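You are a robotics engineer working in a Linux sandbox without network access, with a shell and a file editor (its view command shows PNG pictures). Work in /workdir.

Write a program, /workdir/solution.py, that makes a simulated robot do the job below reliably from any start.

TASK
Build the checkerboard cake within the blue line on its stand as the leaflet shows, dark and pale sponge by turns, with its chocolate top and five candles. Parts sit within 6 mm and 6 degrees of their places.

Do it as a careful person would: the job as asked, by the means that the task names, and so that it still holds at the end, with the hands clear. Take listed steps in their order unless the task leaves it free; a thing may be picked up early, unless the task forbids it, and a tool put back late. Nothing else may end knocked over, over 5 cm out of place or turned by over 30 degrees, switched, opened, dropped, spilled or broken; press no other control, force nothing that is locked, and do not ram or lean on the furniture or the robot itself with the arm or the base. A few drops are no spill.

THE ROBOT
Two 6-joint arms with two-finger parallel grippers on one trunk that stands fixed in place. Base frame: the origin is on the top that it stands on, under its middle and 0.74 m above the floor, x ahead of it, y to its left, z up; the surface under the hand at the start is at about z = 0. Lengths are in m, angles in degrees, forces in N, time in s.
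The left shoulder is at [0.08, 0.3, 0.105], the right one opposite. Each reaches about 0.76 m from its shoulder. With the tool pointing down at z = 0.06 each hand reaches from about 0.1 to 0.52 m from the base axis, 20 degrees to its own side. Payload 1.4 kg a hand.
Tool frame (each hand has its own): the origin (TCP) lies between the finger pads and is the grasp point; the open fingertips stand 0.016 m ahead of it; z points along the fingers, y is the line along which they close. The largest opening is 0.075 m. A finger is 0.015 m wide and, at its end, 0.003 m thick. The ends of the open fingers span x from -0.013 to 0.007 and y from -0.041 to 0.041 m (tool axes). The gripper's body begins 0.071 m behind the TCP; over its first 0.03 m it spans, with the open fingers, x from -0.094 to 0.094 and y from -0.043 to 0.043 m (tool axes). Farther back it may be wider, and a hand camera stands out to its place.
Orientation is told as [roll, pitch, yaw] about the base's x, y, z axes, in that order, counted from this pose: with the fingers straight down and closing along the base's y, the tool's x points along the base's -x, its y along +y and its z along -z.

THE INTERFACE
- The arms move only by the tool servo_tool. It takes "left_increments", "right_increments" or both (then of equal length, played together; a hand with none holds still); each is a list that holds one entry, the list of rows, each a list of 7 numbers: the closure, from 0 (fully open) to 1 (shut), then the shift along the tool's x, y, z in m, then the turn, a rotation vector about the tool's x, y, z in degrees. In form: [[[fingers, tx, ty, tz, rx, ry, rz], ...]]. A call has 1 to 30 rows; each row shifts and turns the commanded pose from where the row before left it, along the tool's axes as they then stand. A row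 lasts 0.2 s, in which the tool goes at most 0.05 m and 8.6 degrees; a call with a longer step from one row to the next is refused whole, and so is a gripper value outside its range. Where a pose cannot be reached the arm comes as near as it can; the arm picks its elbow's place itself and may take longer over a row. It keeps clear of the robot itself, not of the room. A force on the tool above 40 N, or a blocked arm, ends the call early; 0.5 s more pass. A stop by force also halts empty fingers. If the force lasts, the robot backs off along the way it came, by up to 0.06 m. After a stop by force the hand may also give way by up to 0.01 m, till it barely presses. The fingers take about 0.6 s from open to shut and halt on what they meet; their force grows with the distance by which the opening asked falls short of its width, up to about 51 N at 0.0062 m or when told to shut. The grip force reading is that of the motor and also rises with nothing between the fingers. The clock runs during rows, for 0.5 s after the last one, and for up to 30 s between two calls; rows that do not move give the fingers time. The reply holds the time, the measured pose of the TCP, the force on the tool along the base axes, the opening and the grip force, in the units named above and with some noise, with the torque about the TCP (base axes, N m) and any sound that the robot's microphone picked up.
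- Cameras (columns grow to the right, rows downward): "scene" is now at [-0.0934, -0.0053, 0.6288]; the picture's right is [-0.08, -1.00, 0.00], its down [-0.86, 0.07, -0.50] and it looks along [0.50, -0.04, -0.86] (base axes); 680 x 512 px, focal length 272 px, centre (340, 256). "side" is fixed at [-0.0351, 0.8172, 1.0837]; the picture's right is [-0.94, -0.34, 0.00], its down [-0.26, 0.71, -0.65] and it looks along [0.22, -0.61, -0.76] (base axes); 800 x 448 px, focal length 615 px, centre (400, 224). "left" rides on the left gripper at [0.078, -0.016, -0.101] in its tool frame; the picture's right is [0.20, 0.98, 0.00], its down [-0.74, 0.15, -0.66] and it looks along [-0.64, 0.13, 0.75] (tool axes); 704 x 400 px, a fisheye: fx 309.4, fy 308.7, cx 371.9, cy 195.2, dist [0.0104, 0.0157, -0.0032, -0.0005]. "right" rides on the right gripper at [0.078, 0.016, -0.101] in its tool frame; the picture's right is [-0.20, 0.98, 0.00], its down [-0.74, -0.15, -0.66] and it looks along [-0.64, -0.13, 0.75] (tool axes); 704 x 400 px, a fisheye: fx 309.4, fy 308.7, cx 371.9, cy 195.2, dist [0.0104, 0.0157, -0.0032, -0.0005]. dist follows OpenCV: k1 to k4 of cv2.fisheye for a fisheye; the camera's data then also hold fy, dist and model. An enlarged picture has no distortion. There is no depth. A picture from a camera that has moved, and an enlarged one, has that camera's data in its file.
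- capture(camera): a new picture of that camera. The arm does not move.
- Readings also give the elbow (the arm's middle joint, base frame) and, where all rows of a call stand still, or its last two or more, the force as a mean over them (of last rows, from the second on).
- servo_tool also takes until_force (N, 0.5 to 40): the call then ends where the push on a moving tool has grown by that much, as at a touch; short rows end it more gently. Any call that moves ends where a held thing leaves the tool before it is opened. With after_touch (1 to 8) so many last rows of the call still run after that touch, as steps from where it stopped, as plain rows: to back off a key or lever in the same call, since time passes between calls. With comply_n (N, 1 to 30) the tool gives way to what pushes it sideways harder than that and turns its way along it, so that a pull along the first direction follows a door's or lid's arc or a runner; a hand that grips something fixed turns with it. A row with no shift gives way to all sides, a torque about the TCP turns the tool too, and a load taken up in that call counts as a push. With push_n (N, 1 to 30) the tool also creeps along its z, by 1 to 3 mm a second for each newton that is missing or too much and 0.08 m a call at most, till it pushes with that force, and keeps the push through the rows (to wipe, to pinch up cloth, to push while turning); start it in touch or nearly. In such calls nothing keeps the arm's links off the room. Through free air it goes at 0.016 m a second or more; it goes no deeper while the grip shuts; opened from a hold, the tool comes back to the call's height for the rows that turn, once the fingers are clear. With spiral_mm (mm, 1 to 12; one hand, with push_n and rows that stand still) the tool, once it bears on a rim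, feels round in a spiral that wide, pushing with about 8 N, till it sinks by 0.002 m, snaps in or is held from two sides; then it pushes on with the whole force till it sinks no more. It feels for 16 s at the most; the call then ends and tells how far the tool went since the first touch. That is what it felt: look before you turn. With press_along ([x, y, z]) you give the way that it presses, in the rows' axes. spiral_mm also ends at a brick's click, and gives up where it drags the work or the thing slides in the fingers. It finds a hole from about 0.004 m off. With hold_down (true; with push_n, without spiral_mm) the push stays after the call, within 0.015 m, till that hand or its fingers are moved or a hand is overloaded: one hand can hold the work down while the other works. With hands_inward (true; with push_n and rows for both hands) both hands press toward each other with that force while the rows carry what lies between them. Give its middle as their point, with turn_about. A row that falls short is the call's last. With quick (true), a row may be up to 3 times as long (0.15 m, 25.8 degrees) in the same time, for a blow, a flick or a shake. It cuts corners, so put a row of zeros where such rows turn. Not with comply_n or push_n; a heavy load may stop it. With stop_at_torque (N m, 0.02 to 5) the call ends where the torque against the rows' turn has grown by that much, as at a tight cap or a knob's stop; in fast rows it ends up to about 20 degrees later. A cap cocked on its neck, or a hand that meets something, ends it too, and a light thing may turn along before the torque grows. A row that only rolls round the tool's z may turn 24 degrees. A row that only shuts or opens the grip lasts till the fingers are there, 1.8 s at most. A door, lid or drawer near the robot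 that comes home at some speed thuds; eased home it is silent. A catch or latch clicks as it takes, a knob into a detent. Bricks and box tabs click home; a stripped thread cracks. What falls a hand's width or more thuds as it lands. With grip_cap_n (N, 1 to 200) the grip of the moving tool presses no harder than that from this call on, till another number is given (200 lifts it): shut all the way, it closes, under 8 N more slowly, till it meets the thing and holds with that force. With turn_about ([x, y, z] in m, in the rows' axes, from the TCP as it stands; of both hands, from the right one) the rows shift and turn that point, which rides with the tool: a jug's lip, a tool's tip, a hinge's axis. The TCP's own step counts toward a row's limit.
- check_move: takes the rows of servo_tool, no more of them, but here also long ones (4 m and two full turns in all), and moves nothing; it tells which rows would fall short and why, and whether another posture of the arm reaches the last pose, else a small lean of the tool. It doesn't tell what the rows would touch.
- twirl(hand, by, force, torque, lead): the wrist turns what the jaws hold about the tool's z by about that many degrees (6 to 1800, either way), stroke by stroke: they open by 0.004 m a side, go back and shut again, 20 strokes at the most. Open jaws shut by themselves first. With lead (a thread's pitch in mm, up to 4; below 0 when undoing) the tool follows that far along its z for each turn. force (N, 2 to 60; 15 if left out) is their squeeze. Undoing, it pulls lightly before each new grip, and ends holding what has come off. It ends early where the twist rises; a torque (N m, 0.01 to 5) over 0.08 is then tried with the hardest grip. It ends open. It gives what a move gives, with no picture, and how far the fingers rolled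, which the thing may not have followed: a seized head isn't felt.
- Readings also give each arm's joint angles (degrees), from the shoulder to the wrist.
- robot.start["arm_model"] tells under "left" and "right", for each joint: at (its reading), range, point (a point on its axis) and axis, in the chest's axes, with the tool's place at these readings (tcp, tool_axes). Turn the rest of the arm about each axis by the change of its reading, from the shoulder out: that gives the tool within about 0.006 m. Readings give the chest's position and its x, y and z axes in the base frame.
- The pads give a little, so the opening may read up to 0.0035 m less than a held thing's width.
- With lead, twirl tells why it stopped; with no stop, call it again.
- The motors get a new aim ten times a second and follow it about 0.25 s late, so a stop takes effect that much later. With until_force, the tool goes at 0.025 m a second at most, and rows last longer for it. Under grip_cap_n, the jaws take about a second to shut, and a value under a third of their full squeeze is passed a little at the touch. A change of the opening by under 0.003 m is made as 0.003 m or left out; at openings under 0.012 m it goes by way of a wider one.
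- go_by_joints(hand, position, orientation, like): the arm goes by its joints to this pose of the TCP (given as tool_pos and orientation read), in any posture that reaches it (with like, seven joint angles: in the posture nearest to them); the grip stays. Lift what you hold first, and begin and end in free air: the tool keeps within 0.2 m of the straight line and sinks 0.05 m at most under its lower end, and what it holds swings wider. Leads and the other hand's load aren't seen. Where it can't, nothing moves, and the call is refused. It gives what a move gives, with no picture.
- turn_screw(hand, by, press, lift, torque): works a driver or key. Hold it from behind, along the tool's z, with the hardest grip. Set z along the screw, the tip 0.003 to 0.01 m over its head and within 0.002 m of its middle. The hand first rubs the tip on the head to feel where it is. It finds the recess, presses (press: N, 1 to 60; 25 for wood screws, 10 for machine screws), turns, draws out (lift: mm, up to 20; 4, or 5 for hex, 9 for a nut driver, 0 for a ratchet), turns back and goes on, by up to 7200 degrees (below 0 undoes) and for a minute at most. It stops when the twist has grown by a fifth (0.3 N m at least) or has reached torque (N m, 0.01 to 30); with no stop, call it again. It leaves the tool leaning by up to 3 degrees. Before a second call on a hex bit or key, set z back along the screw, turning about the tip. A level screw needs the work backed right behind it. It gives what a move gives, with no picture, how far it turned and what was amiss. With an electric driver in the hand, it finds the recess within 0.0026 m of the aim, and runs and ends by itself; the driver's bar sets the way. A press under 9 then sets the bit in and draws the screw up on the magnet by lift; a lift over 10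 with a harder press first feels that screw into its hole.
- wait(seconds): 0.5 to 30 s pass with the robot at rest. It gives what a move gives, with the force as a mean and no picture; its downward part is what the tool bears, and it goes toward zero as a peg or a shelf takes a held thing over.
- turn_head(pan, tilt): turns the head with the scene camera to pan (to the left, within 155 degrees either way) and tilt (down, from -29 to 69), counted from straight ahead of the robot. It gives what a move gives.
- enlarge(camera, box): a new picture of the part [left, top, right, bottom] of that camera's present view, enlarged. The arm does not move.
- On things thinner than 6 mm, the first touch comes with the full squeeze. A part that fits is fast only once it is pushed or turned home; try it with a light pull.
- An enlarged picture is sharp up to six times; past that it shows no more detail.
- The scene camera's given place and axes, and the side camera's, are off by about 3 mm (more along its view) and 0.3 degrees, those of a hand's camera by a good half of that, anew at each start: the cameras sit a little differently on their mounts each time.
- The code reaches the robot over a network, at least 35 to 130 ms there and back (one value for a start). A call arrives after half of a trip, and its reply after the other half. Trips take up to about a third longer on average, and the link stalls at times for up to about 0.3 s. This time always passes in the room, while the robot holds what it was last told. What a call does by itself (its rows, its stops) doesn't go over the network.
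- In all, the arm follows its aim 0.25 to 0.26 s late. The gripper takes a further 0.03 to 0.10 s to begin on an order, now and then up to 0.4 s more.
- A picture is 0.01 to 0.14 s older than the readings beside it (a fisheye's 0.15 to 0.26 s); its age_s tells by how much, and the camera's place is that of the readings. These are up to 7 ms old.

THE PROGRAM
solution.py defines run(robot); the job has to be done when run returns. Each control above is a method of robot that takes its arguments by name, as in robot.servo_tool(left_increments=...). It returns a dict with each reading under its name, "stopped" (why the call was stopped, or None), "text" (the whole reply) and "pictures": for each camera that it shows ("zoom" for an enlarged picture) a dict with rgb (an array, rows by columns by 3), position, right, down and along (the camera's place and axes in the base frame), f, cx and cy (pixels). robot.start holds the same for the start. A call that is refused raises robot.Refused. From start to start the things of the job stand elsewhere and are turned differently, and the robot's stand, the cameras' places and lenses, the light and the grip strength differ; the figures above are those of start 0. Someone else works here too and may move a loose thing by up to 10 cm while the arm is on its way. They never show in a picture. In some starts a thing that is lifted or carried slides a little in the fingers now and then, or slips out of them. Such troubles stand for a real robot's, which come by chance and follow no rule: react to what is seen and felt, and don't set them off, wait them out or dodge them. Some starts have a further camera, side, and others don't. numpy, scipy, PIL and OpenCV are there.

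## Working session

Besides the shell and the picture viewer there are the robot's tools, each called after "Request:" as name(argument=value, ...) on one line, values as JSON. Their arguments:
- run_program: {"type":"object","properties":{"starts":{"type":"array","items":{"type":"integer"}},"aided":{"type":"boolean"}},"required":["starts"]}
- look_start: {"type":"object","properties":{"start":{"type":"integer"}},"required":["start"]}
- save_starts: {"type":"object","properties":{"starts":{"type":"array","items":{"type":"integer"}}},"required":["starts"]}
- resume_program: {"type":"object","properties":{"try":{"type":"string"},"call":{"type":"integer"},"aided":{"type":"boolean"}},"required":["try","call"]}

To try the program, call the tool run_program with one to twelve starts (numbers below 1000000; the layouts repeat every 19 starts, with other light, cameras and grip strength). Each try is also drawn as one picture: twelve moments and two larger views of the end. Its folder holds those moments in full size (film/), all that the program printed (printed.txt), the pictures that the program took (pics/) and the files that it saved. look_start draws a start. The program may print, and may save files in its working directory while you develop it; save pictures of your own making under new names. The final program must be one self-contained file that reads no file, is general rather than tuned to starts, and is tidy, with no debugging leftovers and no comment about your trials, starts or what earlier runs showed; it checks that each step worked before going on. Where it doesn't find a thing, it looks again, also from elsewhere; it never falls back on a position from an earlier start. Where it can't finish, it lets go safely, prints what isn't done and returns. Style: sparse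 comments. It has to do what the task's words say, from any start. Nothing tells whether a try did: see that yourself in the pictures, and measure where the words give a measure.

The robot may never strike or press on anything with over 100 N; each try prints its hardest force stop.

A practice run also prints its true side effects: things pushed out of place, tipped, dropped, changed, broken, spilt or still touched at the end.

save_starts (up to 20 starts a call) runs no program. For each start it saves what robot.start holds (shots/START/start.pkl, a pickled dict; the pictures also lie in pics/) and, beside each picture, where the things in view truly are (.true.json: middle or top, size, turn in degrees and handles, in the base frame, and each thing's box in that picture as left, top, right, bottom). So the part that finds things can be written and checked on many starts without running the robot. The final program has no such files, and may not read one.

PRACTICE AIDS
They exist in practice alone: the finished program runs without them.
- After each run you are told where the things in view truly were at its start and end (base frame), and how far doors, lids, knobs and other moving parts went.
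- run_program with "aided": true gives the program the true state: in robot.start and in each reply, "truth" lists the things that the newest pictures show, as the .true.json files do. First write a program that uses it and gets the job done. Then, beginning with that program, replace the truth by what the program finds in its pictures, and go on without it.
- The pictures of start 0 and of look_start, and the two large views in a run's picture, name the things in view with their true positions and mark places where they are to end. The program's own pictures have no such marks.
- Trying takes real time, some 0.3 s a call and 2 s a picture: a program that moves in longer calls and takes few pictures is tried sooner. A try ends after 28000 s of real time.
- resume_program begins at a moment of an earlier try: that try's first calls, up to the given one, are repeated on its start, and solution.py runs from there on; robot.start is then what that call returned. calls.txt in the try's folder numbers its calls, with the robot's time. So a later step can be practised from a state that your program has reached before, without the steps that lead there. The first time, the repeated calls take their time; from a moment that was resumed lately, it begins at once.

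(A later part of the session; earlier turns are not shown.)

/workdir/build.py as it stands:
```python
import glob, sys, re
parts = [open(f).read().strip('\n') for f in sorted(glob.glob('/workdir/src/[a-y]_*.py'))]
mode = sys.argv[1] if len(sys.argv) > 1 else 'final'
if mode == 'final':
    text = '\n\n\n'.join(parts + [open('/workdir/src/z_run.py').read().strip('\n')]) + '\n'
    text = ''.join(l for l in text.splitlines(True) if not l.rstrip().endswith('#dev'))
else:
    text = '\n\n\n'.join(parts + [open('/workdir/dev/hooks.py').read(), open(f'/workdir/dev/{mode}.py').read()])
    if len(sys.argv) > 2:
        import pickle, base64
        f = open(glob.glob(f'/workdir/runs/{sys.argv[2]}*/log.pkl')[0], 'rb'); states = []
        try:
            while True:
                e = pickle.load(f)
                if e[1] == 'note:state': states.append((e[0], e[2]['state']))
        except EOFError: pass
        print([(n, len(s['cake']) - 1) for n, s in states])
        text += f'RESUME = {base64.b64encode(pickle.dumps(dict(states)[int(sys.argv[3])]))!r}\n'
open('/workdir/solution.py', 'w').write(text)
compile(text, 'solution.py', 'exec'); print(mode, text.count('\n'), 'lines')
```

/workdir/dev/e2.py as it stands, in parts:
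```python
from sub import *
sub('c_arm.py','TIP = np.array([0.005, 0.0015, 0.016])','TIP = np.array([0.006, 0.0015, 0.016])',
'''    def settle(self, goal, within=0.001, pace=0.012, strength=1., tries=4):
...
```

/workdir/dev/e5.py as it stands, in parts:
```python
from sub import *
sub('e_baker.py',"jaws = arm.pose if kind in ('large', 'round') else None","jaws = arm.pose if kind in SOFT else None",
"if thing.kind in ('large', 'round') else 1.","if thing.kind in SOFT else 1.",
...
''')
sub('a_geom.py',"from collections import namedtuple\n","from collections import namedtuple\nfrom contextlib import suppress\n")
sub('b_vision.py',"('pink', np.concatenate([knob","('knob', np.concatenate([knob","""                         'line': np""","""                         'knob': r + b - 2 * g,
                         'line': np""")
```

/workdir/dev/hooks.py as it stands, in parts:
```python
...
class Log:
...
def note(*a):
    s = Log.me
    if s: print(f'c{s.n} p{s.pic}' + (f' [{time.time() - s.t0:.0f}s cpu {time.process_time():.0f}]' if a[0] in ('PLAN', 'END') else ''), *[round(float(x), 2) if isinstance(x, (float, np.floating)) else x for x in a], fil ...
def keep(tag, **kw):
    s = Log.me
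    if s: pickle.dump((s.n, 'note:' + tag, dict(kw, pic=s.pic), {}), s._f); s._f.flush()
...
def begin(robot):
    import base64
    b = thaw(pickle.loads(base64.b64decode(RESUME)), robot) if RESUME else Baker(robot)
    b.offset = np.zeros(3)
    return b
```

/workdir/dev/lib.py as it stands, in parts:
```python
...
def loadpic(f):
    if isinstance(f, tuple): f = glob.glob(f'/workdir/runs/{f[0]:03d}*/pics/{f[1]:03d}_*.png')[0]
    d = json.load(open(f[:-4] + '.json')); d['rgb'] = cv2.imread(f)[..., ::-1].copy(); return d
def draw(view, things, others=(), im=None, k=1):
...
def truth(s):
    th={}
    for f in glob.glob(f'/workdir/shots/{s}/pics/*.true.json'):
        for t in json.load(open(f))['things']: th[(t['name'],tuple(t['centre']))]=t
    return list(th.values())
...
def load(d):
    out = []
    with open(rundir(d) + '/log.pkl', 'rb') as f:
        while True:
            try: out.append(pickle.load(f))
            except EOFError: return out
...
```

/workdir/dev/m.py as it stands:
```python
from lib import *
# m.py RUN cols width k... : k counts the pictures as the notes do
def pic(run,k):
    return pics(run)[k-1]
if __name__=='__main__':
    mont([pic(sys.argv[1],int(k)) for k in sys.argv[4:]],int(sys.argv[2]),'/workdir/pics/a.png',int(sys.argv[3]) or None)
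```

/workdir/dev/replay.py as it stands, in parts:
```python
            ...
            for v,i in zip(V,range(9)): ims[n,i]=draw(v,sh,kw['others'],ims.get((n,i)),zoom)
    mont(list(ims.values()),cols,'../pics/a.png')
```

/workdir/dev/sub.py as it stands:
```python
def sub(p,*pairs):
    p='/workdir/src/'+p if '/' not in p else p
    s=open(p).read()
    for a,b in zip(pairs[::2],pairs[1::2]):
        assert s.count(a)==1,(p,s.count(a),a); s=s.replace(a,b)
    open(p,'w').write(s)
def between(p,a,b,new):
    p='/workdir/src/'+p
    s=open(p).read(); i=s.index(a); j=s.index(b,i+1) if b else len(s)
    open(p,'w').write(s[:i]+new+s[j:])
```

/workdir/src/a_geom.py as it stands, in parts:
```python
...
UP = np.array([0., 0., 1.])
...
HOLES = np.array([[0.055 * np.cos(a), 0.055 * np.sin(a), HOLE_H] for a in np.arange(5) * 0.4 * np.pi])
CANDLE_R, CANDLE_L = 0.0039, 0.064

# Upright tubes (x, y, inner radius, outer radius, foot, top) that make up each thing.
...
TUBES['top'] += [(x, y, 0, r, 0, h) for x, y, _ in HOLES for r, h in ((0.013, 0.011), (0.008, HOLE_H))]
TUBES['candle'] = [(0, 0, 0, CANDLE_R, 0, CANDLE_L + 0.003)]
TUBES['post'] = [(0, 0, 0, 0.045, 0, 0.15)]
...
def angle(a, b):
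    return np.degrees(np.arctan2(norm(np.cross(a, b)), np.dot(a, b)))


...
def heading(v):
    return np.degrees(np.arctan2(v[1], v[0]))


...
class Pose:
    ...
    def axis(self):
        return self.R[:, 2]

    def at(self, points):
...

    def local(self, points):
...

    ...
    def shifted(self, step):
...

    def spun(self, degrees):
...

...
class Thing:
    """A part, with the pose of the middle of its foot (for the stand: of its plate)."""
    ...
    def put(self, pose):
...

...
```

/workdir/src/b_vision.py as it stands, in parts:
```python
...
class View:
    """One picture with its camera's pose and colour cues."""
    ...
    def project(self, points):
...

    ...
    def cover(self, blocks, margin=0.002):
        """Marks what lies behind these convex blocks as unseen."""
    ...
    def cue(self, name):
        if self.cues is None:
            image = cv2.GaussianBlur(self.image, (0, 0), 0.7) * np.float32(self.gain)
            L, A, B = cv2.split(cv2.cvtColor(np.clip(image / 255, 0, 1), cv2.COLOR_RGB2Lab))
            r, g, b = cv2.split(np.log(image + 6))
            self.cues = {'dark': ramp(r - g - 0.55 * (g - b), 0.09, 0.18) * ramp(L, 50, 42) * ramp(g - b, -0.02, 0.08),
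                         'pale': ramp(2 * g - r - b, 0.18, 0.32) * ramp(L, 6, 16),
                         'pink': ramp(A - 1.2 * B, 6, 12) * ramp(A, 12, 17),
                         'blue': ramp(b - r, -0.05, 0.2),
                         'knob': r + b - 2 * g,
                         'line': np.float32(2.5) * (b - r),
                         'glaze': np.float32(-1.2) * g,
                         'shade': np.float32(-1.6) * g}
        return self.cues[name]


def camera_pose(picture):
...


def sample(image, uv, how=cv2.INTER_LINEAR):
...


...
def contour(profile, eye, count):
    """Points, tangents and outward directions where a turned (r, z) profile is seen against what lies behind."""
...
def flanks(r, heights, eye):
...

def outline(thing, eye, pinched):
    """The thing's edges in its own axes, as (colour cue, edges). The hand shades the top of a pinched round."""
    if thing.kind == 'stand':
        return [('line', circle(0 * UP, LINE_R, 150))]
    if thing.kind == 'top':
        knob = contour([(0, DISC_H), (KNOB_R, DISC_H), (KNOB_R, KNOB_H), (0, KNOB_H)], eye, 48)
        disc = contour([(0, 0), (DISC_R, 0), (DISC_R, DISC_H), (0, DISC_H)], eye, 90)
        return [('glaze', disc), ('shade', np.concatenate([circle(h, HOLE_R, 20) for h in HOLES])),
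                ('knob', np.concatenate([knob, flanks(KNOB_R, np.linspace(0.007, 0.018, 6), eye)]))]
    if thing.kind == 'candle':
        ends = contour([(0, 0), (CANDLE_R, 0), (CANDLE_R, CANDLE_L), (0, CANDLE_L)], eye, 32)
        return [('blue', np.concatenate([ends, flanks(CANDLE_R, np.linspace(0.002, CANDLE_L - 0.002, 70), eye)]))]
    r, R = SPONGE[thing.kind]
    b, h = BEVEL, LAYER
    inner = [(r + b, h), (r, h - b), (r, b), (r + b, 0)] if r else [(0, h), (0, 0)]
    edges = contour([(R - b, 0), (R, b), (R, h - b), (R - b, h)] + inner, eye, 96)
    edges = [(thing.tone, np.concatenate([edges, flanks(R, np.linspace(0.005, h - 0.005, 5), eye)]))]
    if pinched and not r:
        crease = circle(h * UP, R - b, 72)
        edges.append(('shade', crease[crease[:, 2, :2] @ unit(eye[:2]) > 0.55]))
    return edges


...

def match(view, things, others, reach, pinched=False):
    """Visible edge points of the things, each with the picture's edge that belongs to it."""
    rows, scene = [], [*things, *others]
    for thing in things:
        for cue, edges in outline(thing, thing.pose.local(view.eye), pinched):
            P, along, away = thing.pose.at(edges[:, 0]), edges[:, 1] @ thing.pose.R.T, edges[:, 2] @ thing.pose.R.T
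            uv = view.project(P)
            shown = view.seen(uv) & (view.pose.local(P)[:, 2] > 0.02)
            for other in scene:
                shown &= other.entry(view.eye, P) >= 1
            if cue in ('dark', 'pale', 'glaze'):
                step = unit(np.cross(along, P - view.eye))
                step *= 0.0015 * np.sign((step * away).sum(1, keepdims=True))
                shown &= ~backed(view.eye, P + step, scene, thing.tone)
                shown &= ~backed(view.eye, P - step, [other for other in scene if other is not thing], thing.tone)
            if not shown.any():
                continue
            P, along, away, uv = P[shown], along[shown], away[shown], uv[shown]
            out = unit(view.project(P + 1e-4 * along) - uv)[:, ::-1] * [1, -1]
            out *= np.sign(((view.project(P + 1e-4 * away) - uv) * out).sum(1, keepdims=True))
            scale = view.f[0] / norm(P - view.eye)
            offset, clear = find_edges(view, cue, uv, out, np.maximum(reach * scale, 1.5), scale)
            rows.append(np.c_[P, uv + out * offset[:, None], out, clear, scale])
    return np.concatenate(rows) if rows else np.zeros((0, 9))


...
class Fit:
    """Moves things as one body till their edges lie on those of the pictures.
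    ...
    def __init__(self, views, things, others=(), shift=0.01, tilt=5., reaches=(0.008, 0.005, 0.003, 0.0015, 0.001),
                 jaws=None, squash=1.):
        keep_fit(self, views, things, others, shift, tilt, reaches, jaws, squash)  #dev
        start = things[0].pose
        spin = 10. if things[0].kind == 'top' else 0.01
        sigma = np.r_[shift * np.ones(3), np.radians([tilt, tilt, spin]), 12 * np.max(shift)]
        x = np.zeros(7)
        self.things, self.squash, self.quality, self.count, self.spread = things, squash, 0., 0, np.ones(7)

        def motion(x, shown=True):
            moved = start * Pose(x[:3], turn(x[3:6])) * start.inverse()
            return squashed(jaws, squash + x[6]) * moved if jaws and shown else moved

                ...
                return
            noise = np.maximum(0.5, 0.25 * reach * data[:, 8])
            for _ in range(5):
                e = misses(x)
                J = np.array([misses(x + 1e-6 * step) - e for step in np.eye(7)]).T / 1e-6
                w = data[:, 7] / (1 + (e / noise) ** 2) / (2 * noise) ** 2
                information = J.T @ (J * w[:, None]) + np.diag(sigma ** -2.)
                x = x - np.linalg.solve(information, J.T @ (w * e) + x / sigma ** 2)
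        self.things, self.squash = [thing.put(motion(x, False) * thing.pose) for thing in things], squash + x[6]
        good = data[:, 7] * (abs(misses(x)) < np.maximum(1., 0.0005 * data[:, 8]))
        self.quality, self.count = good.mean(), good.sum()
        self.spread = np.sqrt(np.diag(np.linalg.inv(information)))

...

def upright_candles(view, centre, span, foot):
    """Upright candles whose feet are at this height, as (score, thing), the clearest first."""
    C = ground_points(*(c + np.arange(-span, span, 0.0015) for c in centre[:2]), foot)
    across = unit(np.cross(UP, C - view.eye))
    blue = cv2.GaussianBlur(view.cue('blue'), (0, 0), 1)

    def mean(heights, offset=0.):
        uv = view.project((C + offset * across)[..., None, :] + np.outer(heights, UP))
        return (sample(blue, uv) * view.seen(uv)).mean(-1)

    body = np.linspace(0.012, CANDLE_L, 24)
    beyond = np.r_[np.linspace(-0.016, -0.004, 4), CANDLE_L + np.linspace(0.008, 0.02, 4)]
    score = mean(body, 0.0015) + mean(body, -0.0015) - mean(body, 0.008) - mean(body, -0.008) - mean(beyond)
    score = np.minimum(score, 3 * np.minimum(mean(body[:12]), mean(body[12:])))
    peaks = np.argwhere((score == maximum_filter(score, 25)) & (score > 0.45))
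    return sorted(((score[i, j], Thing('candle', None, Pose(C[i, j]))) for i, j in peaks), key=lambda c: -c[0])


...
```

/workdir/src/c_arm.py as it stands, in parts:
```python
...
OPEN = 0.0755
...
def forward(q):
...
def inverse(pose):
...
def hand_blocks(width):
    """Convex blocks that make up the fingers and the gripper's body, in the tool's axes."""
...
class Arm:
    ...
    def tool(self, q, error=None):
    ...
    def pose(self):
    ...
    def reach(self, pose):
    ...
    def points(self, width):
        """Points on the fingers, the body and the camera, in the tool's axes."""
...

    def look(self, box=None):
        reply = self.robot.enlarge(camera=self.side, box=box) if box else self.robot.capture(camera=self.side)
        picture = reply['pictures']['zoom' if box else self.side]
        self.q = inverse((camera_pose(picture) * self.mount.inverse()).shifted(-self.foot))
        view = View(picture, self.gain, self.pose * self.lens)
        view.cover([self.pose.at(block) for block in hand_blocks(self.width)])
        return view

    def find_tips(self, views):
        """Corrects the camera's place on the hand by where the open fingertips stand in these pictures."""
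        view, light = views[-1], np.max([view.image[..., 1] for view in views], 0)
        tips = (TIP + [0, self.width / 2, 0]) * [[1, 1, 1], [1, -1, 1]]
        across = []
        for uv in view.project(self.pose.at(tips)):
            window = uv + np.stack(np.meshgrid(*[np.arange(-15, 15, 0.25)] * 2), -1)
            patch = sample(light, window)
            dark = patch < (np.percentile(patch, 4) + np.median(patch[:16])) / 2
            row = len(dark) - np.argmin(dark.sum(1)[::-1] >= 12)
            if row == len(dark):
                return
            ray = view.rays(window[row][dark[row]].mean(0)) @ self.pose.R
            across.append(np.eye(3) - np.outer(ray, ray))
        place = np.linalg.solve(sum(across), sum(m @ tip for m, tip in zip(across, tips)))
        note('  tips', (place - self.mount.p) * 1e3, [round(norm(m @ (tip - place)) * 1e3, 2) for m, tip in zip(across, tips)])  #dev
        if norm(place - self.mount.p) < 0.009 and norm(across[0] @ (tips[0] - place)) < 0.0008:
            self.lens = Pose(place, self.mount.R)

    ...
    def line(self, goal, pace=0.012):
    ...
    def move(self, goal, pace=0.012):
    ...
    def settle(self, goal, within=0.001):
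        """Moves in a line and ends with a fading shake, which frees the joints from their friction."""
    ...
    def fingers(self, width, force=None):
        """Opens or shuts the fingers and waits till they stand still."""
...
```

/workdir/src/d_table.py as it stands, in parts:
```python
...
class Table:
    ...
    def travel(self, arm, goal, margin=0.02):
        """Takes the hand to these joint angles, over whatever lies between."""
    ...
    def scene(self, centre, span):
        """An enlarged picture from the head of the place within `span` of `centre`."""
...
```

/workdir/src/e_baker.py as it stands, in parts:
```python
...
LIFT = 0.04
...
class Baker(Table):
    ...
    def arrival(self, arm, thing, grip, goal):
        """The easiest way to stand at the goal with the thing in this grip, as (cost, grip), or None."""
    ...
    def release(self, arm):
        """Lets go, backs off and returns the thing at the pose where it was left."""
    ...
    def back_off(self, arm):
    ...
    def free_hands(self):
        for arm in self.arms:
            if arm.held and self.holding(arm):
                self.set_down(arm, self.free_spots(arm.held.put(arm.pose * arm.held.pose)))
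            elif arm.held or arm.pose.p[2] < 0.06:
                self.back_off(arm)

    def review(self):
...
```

View /workdir/pics/a.png

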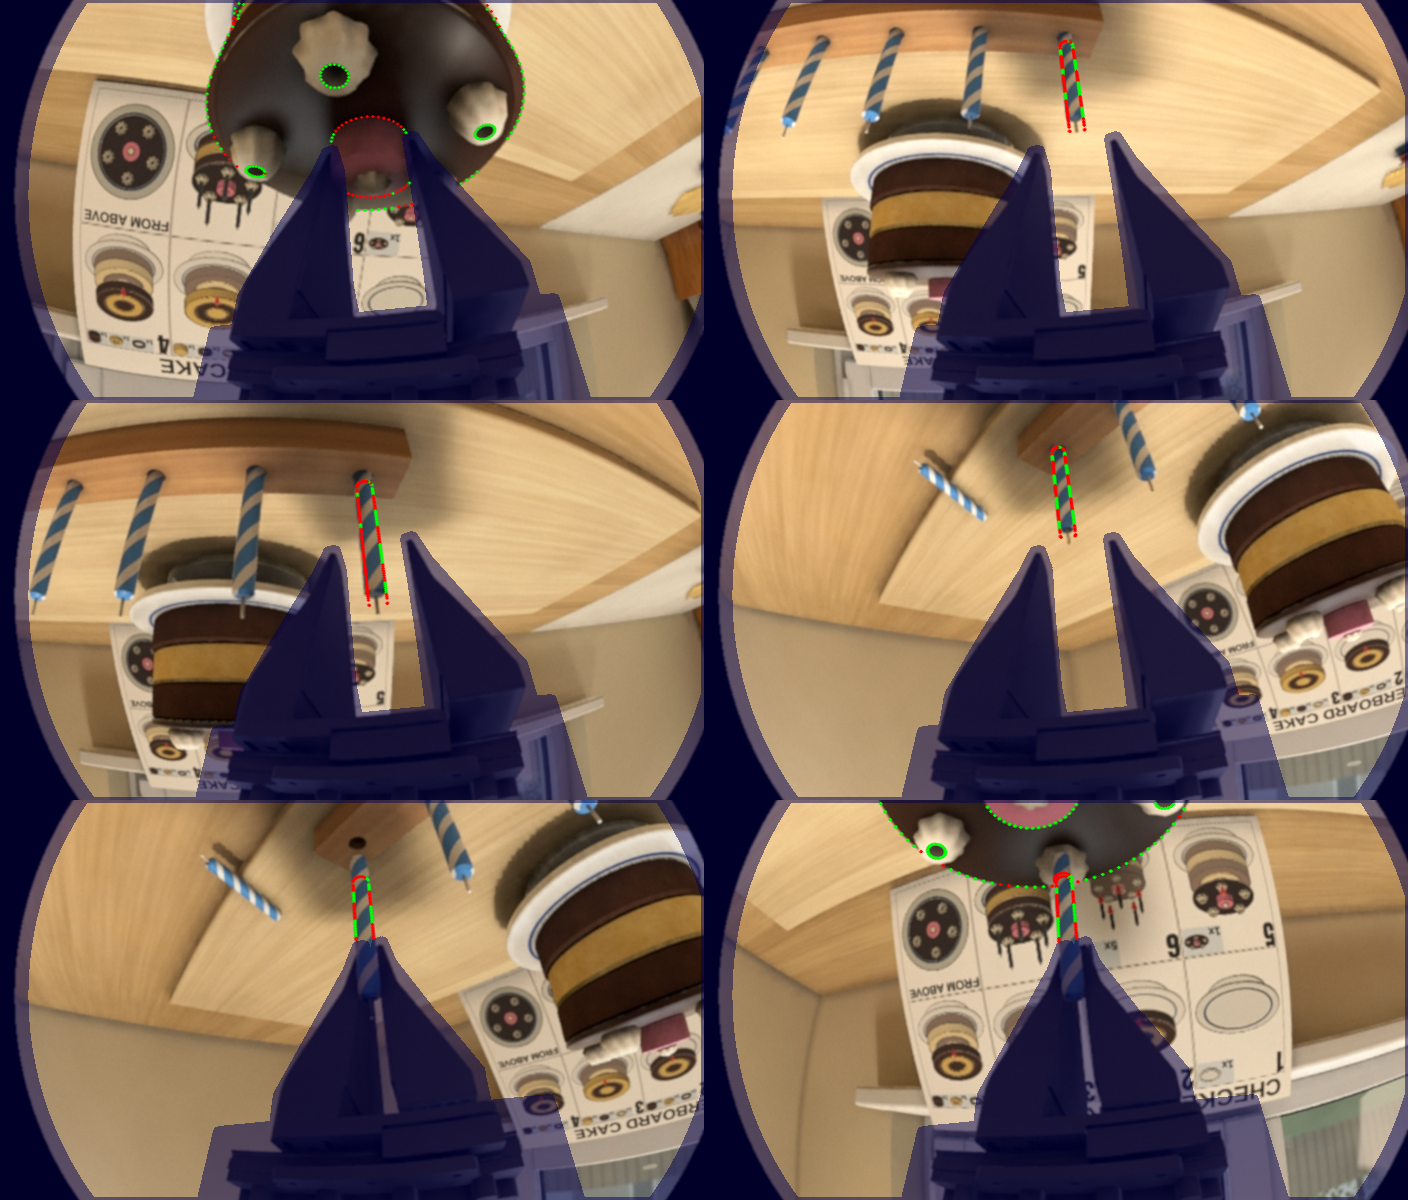

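```bash
cd /workdir/dev; cat > t14.py <<'E'
from m import *
ims=[]
for run,ks in (('020_start15',(13,15,25,27,28,29,31)),):
    for k in ks:
        im=cv2.imread(pic(run,k))[20:230,335:395]
        im=np.uint8(255*(im/255.)**0.7)
        im=cv2.resize(im,None,fx=3.4,fy=3.4,interpolation=cv2.INTER_CUBIC); cv2.putText(im,str(k),(4,16),0,.6,(255,0,0),2); ims.append(im)
cv2.imwrite('../pics/a.png',np.hstack(ims))
print([t for t in truth(15) if 'candle' in t['name']][0]); print(set(t['name'] for t in truth(15)))
E
python3 t14.py
```

```text
{'name': 'birthday candle', 'centre': [0.244, -0.19, 0.054], 'size': [0.008, 0.008, 0.07], 'yaw': -90.0, 'tilt': 0, 'foot_top_z': [0.019, 0.089]}
{'birthday candle', 'large chocolate sponge ring', 'chocolate cake top', 'cake stand', 'small chocolate sponge ring', 'large vanilla sponge ring', 'vanilla sponge round', 'chocolate sponge round', 'small vanilla sponge ring'}
```

View /workdir/pics/a.png

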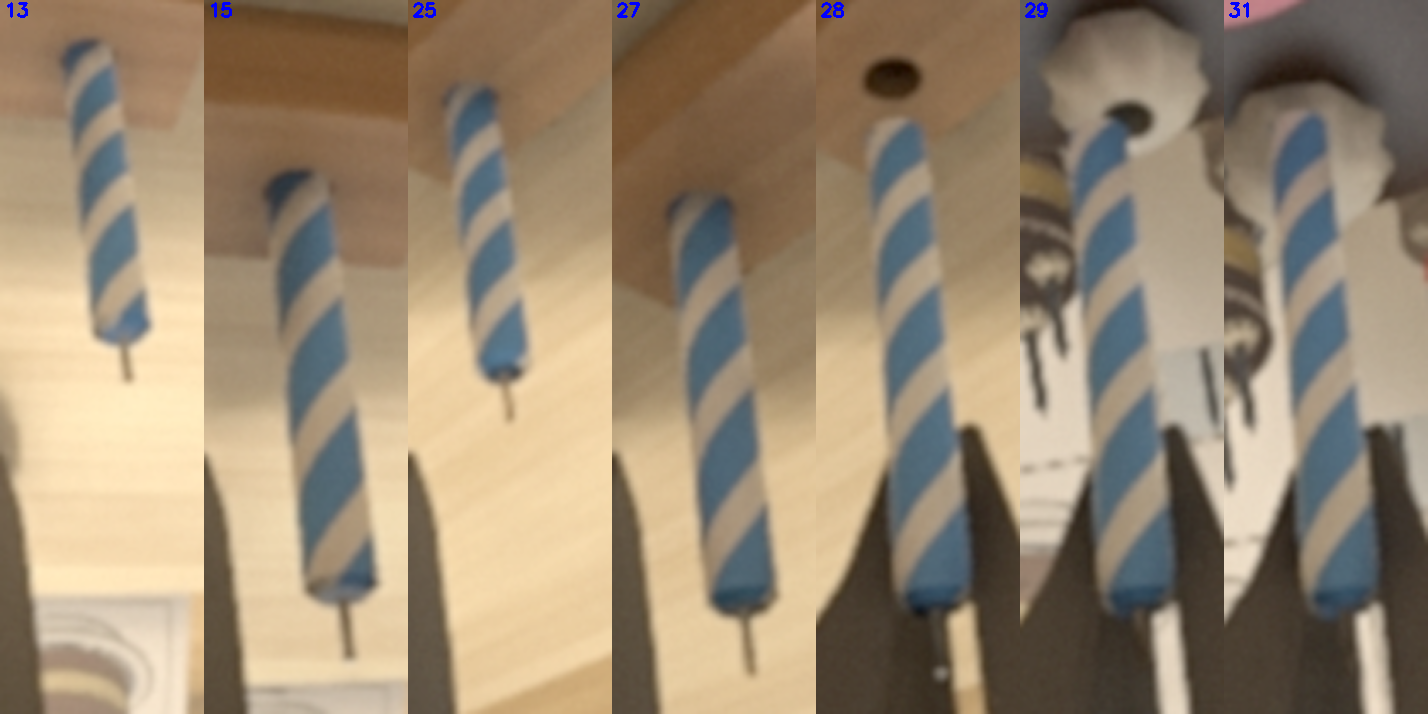

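```bash
cd /workdir/dev; cat > e6.py <<'E'
from sub import *
between('c_arm.py','    def look(self, box=None):','    def find_tips','''    def look(self, box=None):
        """A picture from the hand, or an enlarged part of the last one."""
        if box:
            picture = self.robot.enlarge(camera=self.side, box=box)['pictures']['zoom']
        else:
            picture = self.robot.capture(camera=self.side)['pictures'][self.side]
            self.q = inverse((camera_pose(picture) * self.mount.inverse()).shifted(-self.foot))
        aside = (forward(self.q).shifted(self.foot) * self.mount).inverse() * camera_pose(picture)
        view = View(picture, self.gain, self.pose * self.lens * aside)
        view.cover([self.pose.at(block) for block in hand_blocks(self.width)])
        return view

''')
sub('e_baker.py','''            elif arm.held or arm.pose.p[2] < 0.06:
                self.back_off(arm)
''','''            elif arm.held:
                self.release(arm)
            elif arm.pose.p[2] < 0.08:
                self.back_off(arm)
''')
E
python3 e6.py
cat > x_candle.py <<'E'
@guarded
def run(robot):
    robot = Log(robot)
    b = begin(robot); arm = b.arms[0]
    cs = [t for t in b.loose if t.kind == 'candle']
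    for t in cs:
        note('head', t.pose.p * 1e3)
        t.pose = Pose([.244 + .001, -.19 - .045 * round((-.19 - t.pose.p[1]) / .045) - .003, .019 + .001])
    thing = min(cs, key=lambda t: abs(t.pose.p[1] + .28))
    plan = b.plan(thing, b.goal()); grip = plan.grip
    def pics(*boxes):
        for box in (None, *boxes):
            v = arm.look(box); keep('view', n=v.number, p=v.pose.p, R=v.pose.R, tool=(arm.pose.p, arm.pose.R), gain=v.gain); note('view', box, v.rgb.shape, v.f, v.centre)
    arm.closure = 1 - .03 / OPEN
    b.travel(arm, arm.reach((thing.pose * grip).shifted(LIFT * UP)))
    pics([130, 0, 600, 200])
    arm.settle(thing.pose * grip)
    pics([300, 50, 440, 230], [200, 30, 540, 230])
    arm.fingers(0, 8); note('gripped', arm.width)
    b.loose.remove(thing); arm.held = thing.put(arm.pose.inverse() * thing.pose)
    arm.move(arm.tool(arm.aim).shifted(.035 * UP))
    pics([300, 30, 440, 230], [320, 30, 400, 110])
    goal = b.goal(); way = b.arrival(arm, arm.held, arm.held.pose.inverse(), goal)
    b.travel(arm, arm.reach((goal * way[1]).shifted(.028 * UP)))
    pics([300, 20, 440, 230], [200, 0, 540, 220], [320, 20, 400, 100])
    b.scene(goal.p + .03 * UP, .12)
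E
cd ..; python3 build.py x_candle 020_start15 30
```

```text
[(0, 9), (30, 10), (65, 10), (141, 10), (175, 10), (208, 10)]
x_candle 1370 lines
```

Request:
resume_program(try="020_start15", call=340, aided=true)

```text
start 15: the program ran to its end; ended at 698 s after 23 calls; force stops 0; side effects: cake candle2 is still touched; picture: runs/021_start15/film.png
truly, at the start (base frame, m): cake stand middle [0.417, -0.27, 0.034], turned -90.0 degrees; chocolate sponge round middle [0.312, -0.43, 0.027], turned -90.0 degrees; small vanilla sponge ring middle [0.247, -0.65, 0.027], turned -180.0 degrees; large chocolate sponge ring middle [0.454, 0.09, 0.027], turned -90.0 degrees; vanilla sponge round middle [0.397, -0.43, 0.027], turned -90.0 degrees; small chocolate sponge ring middle [0.15, -0.486, 0.013], turned 105.0 degrees; large vanilla sponge ring middle [0.29, 0.09, 0.027], turned -90.0 degrees; chocolate sponge round middle [0.481, -0.452, 0.027], turned -139.0 degrees; small vanilla sponge ring middle [0.292, -0.07, 0.027], turned -90.0 degrees; large chocolate sponge ring middle [0.452, -0.075, 0.027], turned -90.0 degrees; chocolate cake top middle [0.442, -0.6, 0.026], turned -90.0 degrees; birthday candle middle [0.244, -0.19, 0.054], turned -90.0 degrees; birthday candle middle [0.244, -0.235, 0.054], turned -90.0 degrees; birthday candle middle [0.244, -0.28, 0.054], turned -90.0 degrees; birthday candle middle [0.244, -0.325, 0.054], turned -90.0 degrees; birthday candle middle [0.244, -0.37, 0.054], turned -90.0 degrees
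truly, at the end (base frame, m): cake stand middle [0.417, -0.27, 0.034], turned -90.0 degrees; large chocolate sponge ring middle [0.418, -0.269, 0.119], turned -127.0 degrees; large vanilla sponge ring middle [0.418, -0.269, 0.093], turned -135.0 degrees; chocolate sponge round middle [0.421, -0.268, 0.119], turned -116.0 degrees; small vanilla sponge ring middle [0.42, -0.269, 0.119], turned -148.0 degrees; large chocolate sponge ring middle [0.415, -0.27, 0.067], turned -109.0 degrees; chocolate cake top middle [0.416, -0.267, 0.144], turned -18.0 degrees; birthday candle middle [0.244, -0.19, 0.054], turned -90.0 degrees; birthday candle middle [0.244, -0.235, 0.054], turned -90.0 degrees; birthday candle middle [0.469, -0.269, 0.2], turned -78.0 degrees; birthday candle middle [0.244, -0.325, 0.054], turned -90.0 degrees; birthday candle middle [0.244, -0.37, 0.054], turned -90.0 degrees; cake leaflet middle [0.644, -0.285, 0.133], turned -89.0 degrees; birch pastry board middle [0.372, -0.27, 0.017], turned -90.0 degrees; folded red t-shirt middle [0.229, 0.605, 0.031], turned -89.0 degrees; folded blue t-shirt middle [0.232, 0.609, 0.01], turned -91.0 degrees
```

```bash
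cd /workdir/dev; cat ../runs/021_start15/notes.txt | grep -v ' off' | cut -c1-150; python3 m.py 021_start15 3 470 5 6 8 9 11 12 13 14 3
```

```text
c0 p1 head [ 250.  -374.6   19. ]
c0 p1 head [ 250.  -193.1   19. ]
c0 p1 head [ 248.5 -329.6   19. ]
c0 p1 head [ 248.5 -284.6   19. ]
c0 p1 head [ 248.5 -238.1   19. ]
c2 p2 view None (400, 704, 3) [309.4 308.7] [371.4 194.7]
c3 p3 view [130, 0, 600, 200] (704, 704, 3) [314.7 314.7] [367.6 497.2]
c8 p4 view None (400, 704, 3) [309.4 308.7] [371.4 194.7]
c9 p5 view [300, 50, 440, 230] (704, 704, 3) [1114.4 1114.4] [359.1 574.9]
c10 p6 view [200, 30, 540, 230] (704, 704, 3) [518. 518.] [356.2 490.6]
c12 p6 gripped 0.01
c14 p7 view None (400, 704, 3) [309.4 308.7] [371.4 194.7]
c15 p8 view [300, 30, 440, 230] (704, 704, 3) [982.4 982.4] [358.4 590.1]
c16 p9 view [320, 30, 400, 110] (704, 704, 3) [2251. 2251.] [ 448.4 1341. ]
c18 p10 view None (400, 704, 3) [309.4 308.7] [371.4 194.7]
c19 p11 view [300, 20, 440, 230] (704, 704, 3) [924.2 924.2] [358.  596.8]
c20 p12 view [200, 0, 540, 220] (704, 704, 3) [494.1 494.1] [356.4 532.4]
c21 p13 view [320, 20, 400, 100] (704, 704, 3) [2185.5 2185.5] [ 447.1 1398.6]
```

View /workdir/pics/a.png

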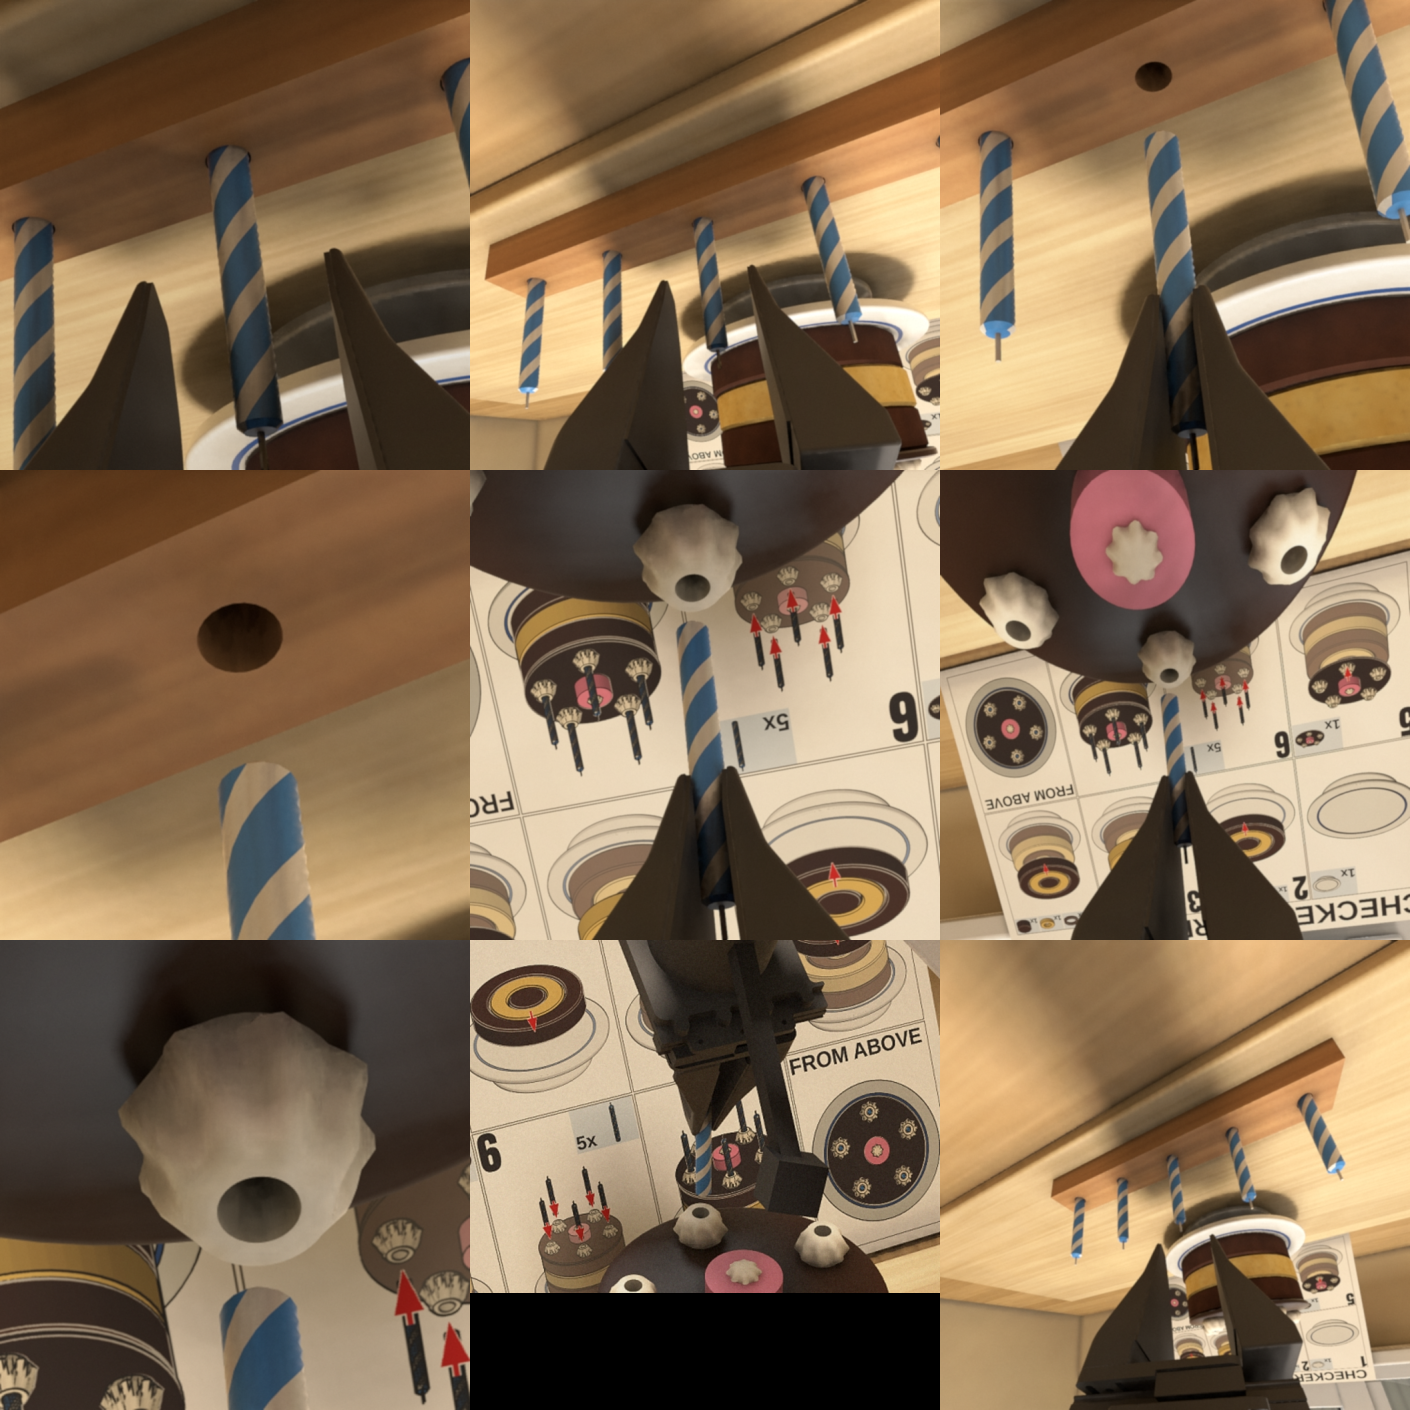

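```bash
cd /workdir/dev; cat > t17.py <<'E'
from m import *
run='021_start15'; V={}
for e in load(run):
    if e[1]=='note:view':
        k=e[2]; V[k['n']]=View(loadpic(pic(run,k['n'])),k['gain'],Pose(k['p'],k['R'])); V[k['n']].tool=Pose(*k['tool'])
def logs(v):
    r,g,b=cv2.split(np.log(v.image*np.float32(v.gain)+6)); return b-r
def unwrap(v,pose,z0=-.004,z1=.075,R=.0039):
    e=pose.local(v.eye); a0=np.arctan2(e[1],e[0])
    zs=np.arange(z0,z1,.0001); s=np.arange(-.007,.007,.0001)
    Z,S=np.meshgrid(zs,s,indexing='ij'); d=np.sqrt(np.maximum(R*R-S*S,0))
    P=np.stack([d*np.cos(a0)-S*np.sin(a0),d*np.sin(a0)+S*np.cos(a0),Z],-1)
    return sample(v.image,v.project(pose.at(P)))
if __name__=='__main__':
    # triangulate the wick tips by hand: overlay the guesses
    ims=[]
    for n,ys in ((3,(-.19,-.235,-.28,-.325,-.37)),(6,(-.235,-.28,-.325,-.37)),(5,(-.28,))):
        for y in ys:
            im=np.uint8(unwrap(V[n],Pose([.245,y-.003,.020])))[::-1,:,::-1].copy()
            for z in range(0,80,10): cv2.line(im,(0,750-z*10),(12,750-z*10),(0,0,255),1)
            ims.append(im)
    cv2.imwrite('../pics/a.png',np.hstack(ims))
E
python3 t17.py
```

```text
(no output)
```

View /workdir/pics/a.png

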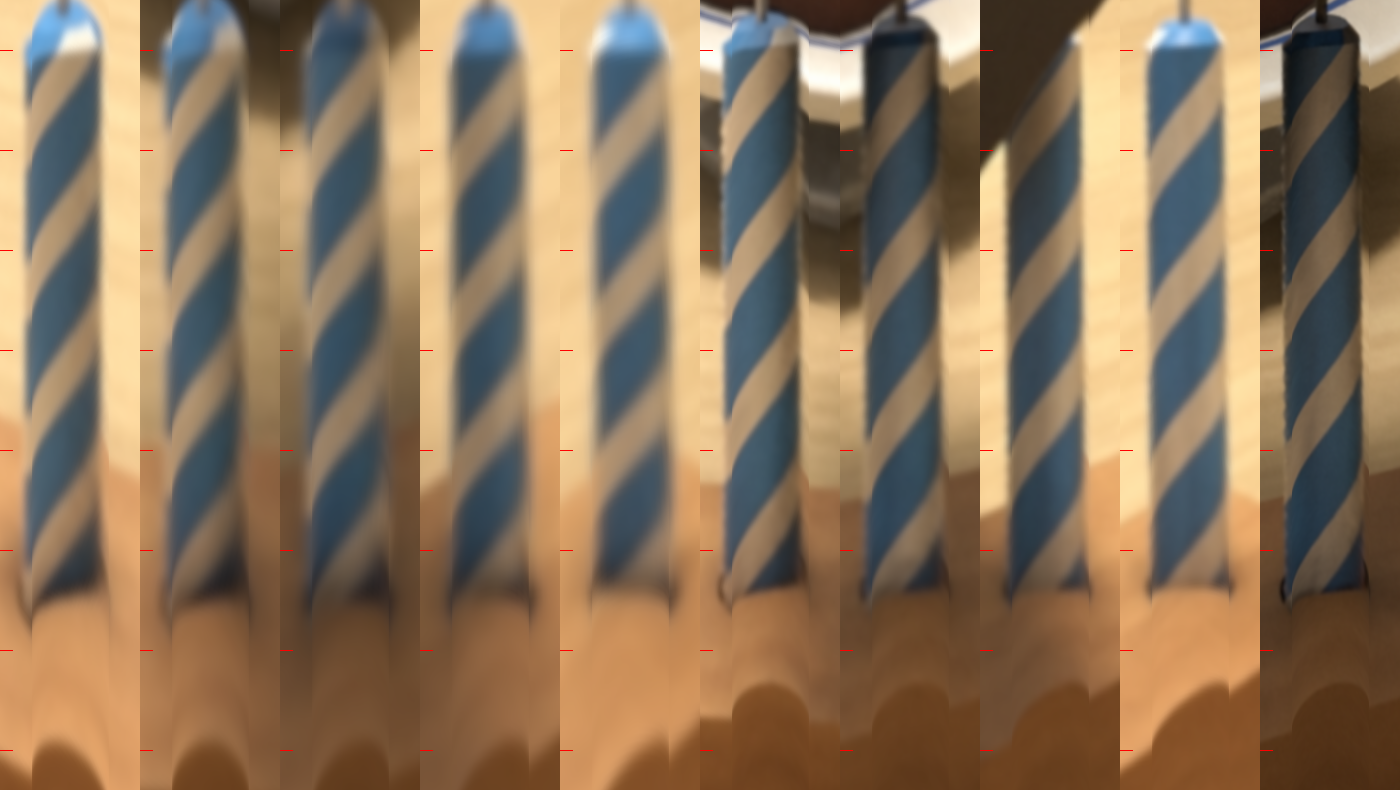

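```bash
cd /workdir/dev; cat > e7.py <<'E'
from sub import *
sub('a_geom.py',"CANDLE_R, CANDLE_L = 0.0039, 0.064\n","CANDLE_R, CANDLE_L, SOCKET = 0.0038, 0.07, 0.018\nSTRIPE, BLUE_SHARE = 0.014, 0.6\n",
"[(0, 0, 0, CANDLE_R, 0, CANDLE_L + 0.003)]","[(0, 0, 0, CANDLE_R, 0, CANDLE_L - 0.001), (0, 0, 0, 0.0005, 0, CANDLE_L + 0.007)]")
sub('b_vision.py','''def outline(thing, eye, pinched):
    """The thing's edges in its own axes, as (colour cue, edges). The hand shades the top of a pinched round."""
''','''def winding(points):
    """Where points on a candle lie in the period of its two spiral stripes, which begins with the blue."""
    return (points[..., 2] / STRIPE - np.arctan2(points[..., 1], points[..., 0]) / np.pi) % 1


def candle_edges(eye, low):
    """The borders of the blue on a candle, from this height on."""
    a = np.arctan2(eye[1], eye[0]) + np.radians(np.arange(-56, 57, 14))
    u = np.c_[np.cos(a), np.sin(a), 0 * a]
    stripes = np.concatenate([
        np.stack([CANDLE_R * u + np.outer(STRIPE * (k + edge + a / np.pi), UP),
                  CANDLE_R * np.cross(UP, u) + STRIPE / np.pi * UP, side * UP + 0 * u], 1)
        for k in range(-2, 7) for edge, side in ((0, -1), (BLUE_SHARE, 1))])
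    rim = np.concatenate([flanks(CANDLE_R, np.arange(0.001, CANDLE_L - 0.002, 0.001), eye), contour(
        [(0, 0), (CANDLE_R, 0), (CANDLE_R, CANDLE_L - 0.0015), (0.0022, CANDLE_L), (0, CANDLE_L)], eye, 48)])
    stripes = stripes[abs(stripes[:, 0, 2] - CANDLE_L / 2 + 0.001) < CANDLE_L / 2 - 0.002]
    edges = np.concatenate([stripes, rim[abs(winding(rim[:, 0]) - BLUE_SHARE / 2) < BLUE_SHARE / 2 - 0.07]])
    return edges[edges[:, 0, 2] >= low]


def outline(thing, eye, held):
    """The thing's edges in its own axes, as (colour cue, edges). The hand shades the top of a round that it holds."""
''',
'''        ends = contour([(0, 0), (CANDLE_R, 0), (CANDLE_R, CANDLE_L), (0, CANDLE_L)], eye, 32)
        return [('blue', np.concatenate([ends, flanks(CANDLE_R, np.linspace(0.002, CANDLE_L - 0.002, 70), eye)]))]
''','''        return [('stripe', candle_edges(eye, 0 if held else SOCKET))]
''',
"    if pinched and not r:","    if held and not r:",
"reach, pinched=False):","reach, held=False):","thing.pose.local(view.eye), pinched):","thing.pose.local(view.eye), held):",
"""                         'line': np""","""                         'stripe': b - r,
                         'line': np""",
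"spin = 10. if things[0].kind == 'top' else 0.01","spin = {'top': 10., 'candle': 30.}.get(things[0].kind, 0.01)",
"jaws=None, squash=1.):","jaws=None, squash=None):",
"if jaws and shown else moved","if squash and shown else moved",
"for thing in things], squash + x[6]","for thing in things], squash and squash + x[6]",
'''def upright_candles(''','''def wound(view, pose, low=SOCKET):
    """The candle at this pose, spun so that its stripes lie on those of the picture."""
    eye = pose.local(view.eye)
    a, z = np.meshgrid(np.arctan2(eye[1], eye[0]) + np.linspace(-0.6, 0.6, 5), np.arange(low, CANDLE_L - 0.003, 0.001))
    P = np.stack([CANDLE_R * np.cos(a), CANDLE_R * np.sin(a), z], -1).reshape(-1, 3)
    uv = view.project(pose.at(P))
    blue, seen = sample(view.cue('blue'), uv), view.seen(uv)
    wave = ((blue - BLUE_SHARE) * seen * np.exp(2j * np.pi * (winding(P) - BLUE_SHARE / 2))).sum()
    return Thing('candle', None, pose.spun(-np.angle(wave, True) / 2))


def upright_candles(''',
"np.linspace(0.012, CANDLE_L, 24)","np.linspace(SOCKET, CANDLE_L, 24)","np.linspace(-0.016, -0.004, 4)","np.linspace(-0.006, 0.006, 4)",
"CANDLE_L + np.linspace(0.008, 0.02, 4)","CANDLE_L + np.linspace(0.007, 0.019, 4)",
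"Thing('candle', None, Pose(C[i, j]))","wound(view, Pose(C[i, j]))")
E
python3 e7.py
cat > t18.py <<'E'
from t17 import *
import t17, lib
ims=[]
G=lib.__dict__
C={}
for n in (2,3,4,6,5):
    v=V[n]
    for sc,t in sorted(upright_candles(v,np.array([.245,-.283,0]),.11,.020),key=lambda c:c[1].pose.p[1]):
        f=Fit([v],[t],(),np.array([.004,.004,.002]),.7,(.003,.002,.001,.0007))
        print(n,'%.2f'%sc,t.pose.p*1e3,'->',f.pose.p*1e3,'q%.2f n%d'%(f.quality,f.count),np.degrees(f.pose.axis[:2]),'%.0f'%(heading(f.pose.R[:,0])%180),f.spread[:3]*1e3)
        if n==6: C[round(f.pose.p[1],2)]=f.things[0]
        if n in (2,6): 
            if len(ims)<(1 if n==2 else 2): ims.append(None)
            ims[-1]=draw(v,f.things,(),ims[-1],2)
cv2.imwrite('../pics/a.png',np.vstack([ims[0][:330],ims[1][200:700]]))
E
python3 t18.py
```

```text
2 0.97 [ 246. -375.   20.] -> [ 242.45 -371.46   22.31] q0.65 n73 [0.9  0.15] 50 [0.65 2.07 1.06]
2 1.07 [ 246.  -328.5   20. ] -> [ 241.72 -326.41   22.59] q0.65 n81 [0.98 0.19] 46 [0.33 1.56 1.  ]
2 1.11 [ 244.5 -282.    20. ] -> [ 240.3  -281.69   23.77] q0.73 n92 [1.09 0.46] 44 [0.46 1.15 1.  ]
2 1.08 [ 247.5 -237.    20. ] -> [ 241.33 -238.17   23.29] q0.72 n90 [1.   0.64] 49 [0.29 1.15 0.99]
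2 0.96 [ 250.5 -189.    20. ] -> [ 245.25 -192.44   20.59] q0.52 n59 [0.18 0.39] 59 [0.43 1.88 1.27]
3 1.09 [ 246.  -373.5   20. ] -> [ 241.05 -369.93   23.3 ] q0.69 n83 [1.2 0.1] 45 [0.6  1.68 0.91]
3 1.10 [ 246.  -328.5   20. ] -> [ 240.76 -325.6    23.29] q0.70 n86 [1.23 0.14] 43 [0.27 1.4  0.93]
3 1.13 [ 246. -282.   20.] -> [ 240.03 -281.55   24.23] q0.73 n93 [1.27 0.51] 47 [0.22 1.14 0.97]
3 1.10 [ 247.5 -237.    20. ] -> [ 240.47 -238.14   23.84] q0.75 n96 [1.17 0.66] 46 [0.26 0.97 0.9 ]
3 1.10 [ 246.  -190.5   20. ] -> [ 239.52 -195.05   24.1 ] q0.76 n96 [1.08 0.76] 36 [0.46 0.68 0.73]
4 1.06 [ 247.5 -375.    20. ] -> [ 241.81 -370.12   22.46] q0.64 n79 [0.84 0.42] 44 [0.63 2.07 0.52]
4 0.83 [ 244.5 -327.    20. ] -> [ 238.93 -323.63   21.23] q0.49 n62 [0.59 0.42] 8 [0.53 1.5  1.09]
4 1.10 [ 249.  -283.5   20. ] -> [ 239.68 -281.18   24.36] q0.73 n87 [0.69 0.81] 54 [0.2  1.01 0.41]
4 1.09 [ 250.5 -237.    20. ] -> [ 239.85 -238.16   24.02] q0.67 n82 [0.35 0.88] 49 [0.27 0.93 0.42]
4 1.05 [ 250.5 -189.    20. ] -> [ 240.08 -194.98   23.22] q0.68 n85 [0.23 0.54] 38 [0.53 1.12 0.44]
6 1.23 [ 249.  -376.5   20. ] -> [ 239.19 -367.11   23.46] q0.81 n95 [1.1  0.39] 37 [0.56 1.06 0.32]
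6 0.92 [ 249.  -331.5   20. ] -> [ 238.59 -323.43   21.7 ] q0.61 n74 [0.79 0.52] 11 [0.16 1.24 0.59]
6 1.16 [ 247.5 -282.    20. ] -> [ 238.88 -280.75   24.45] q0.76 n98 [0.73 0.72] 48 [0.15 0.74 0.35]
6 1.20 [ 250.5 -235.5   20. ] -> [ 238.83 -238.     23.85] q0.79 n99 [0.34 0.67] 39 [0.15 0.79 0.4 ]
5 1.04 [ 246.  -328.5   20. ] -> [ 237.93 -322.71   22.68] q0.79 n95 [0.67 0.34] 18 [0.22 0.99 0.82]
5 1.26 [ 246. -282.   20.] -> [ 238.75 -280.64   22.02] q0.86 n109 [0.72 0.56] 16 [0.24 0.66 0.33]
```

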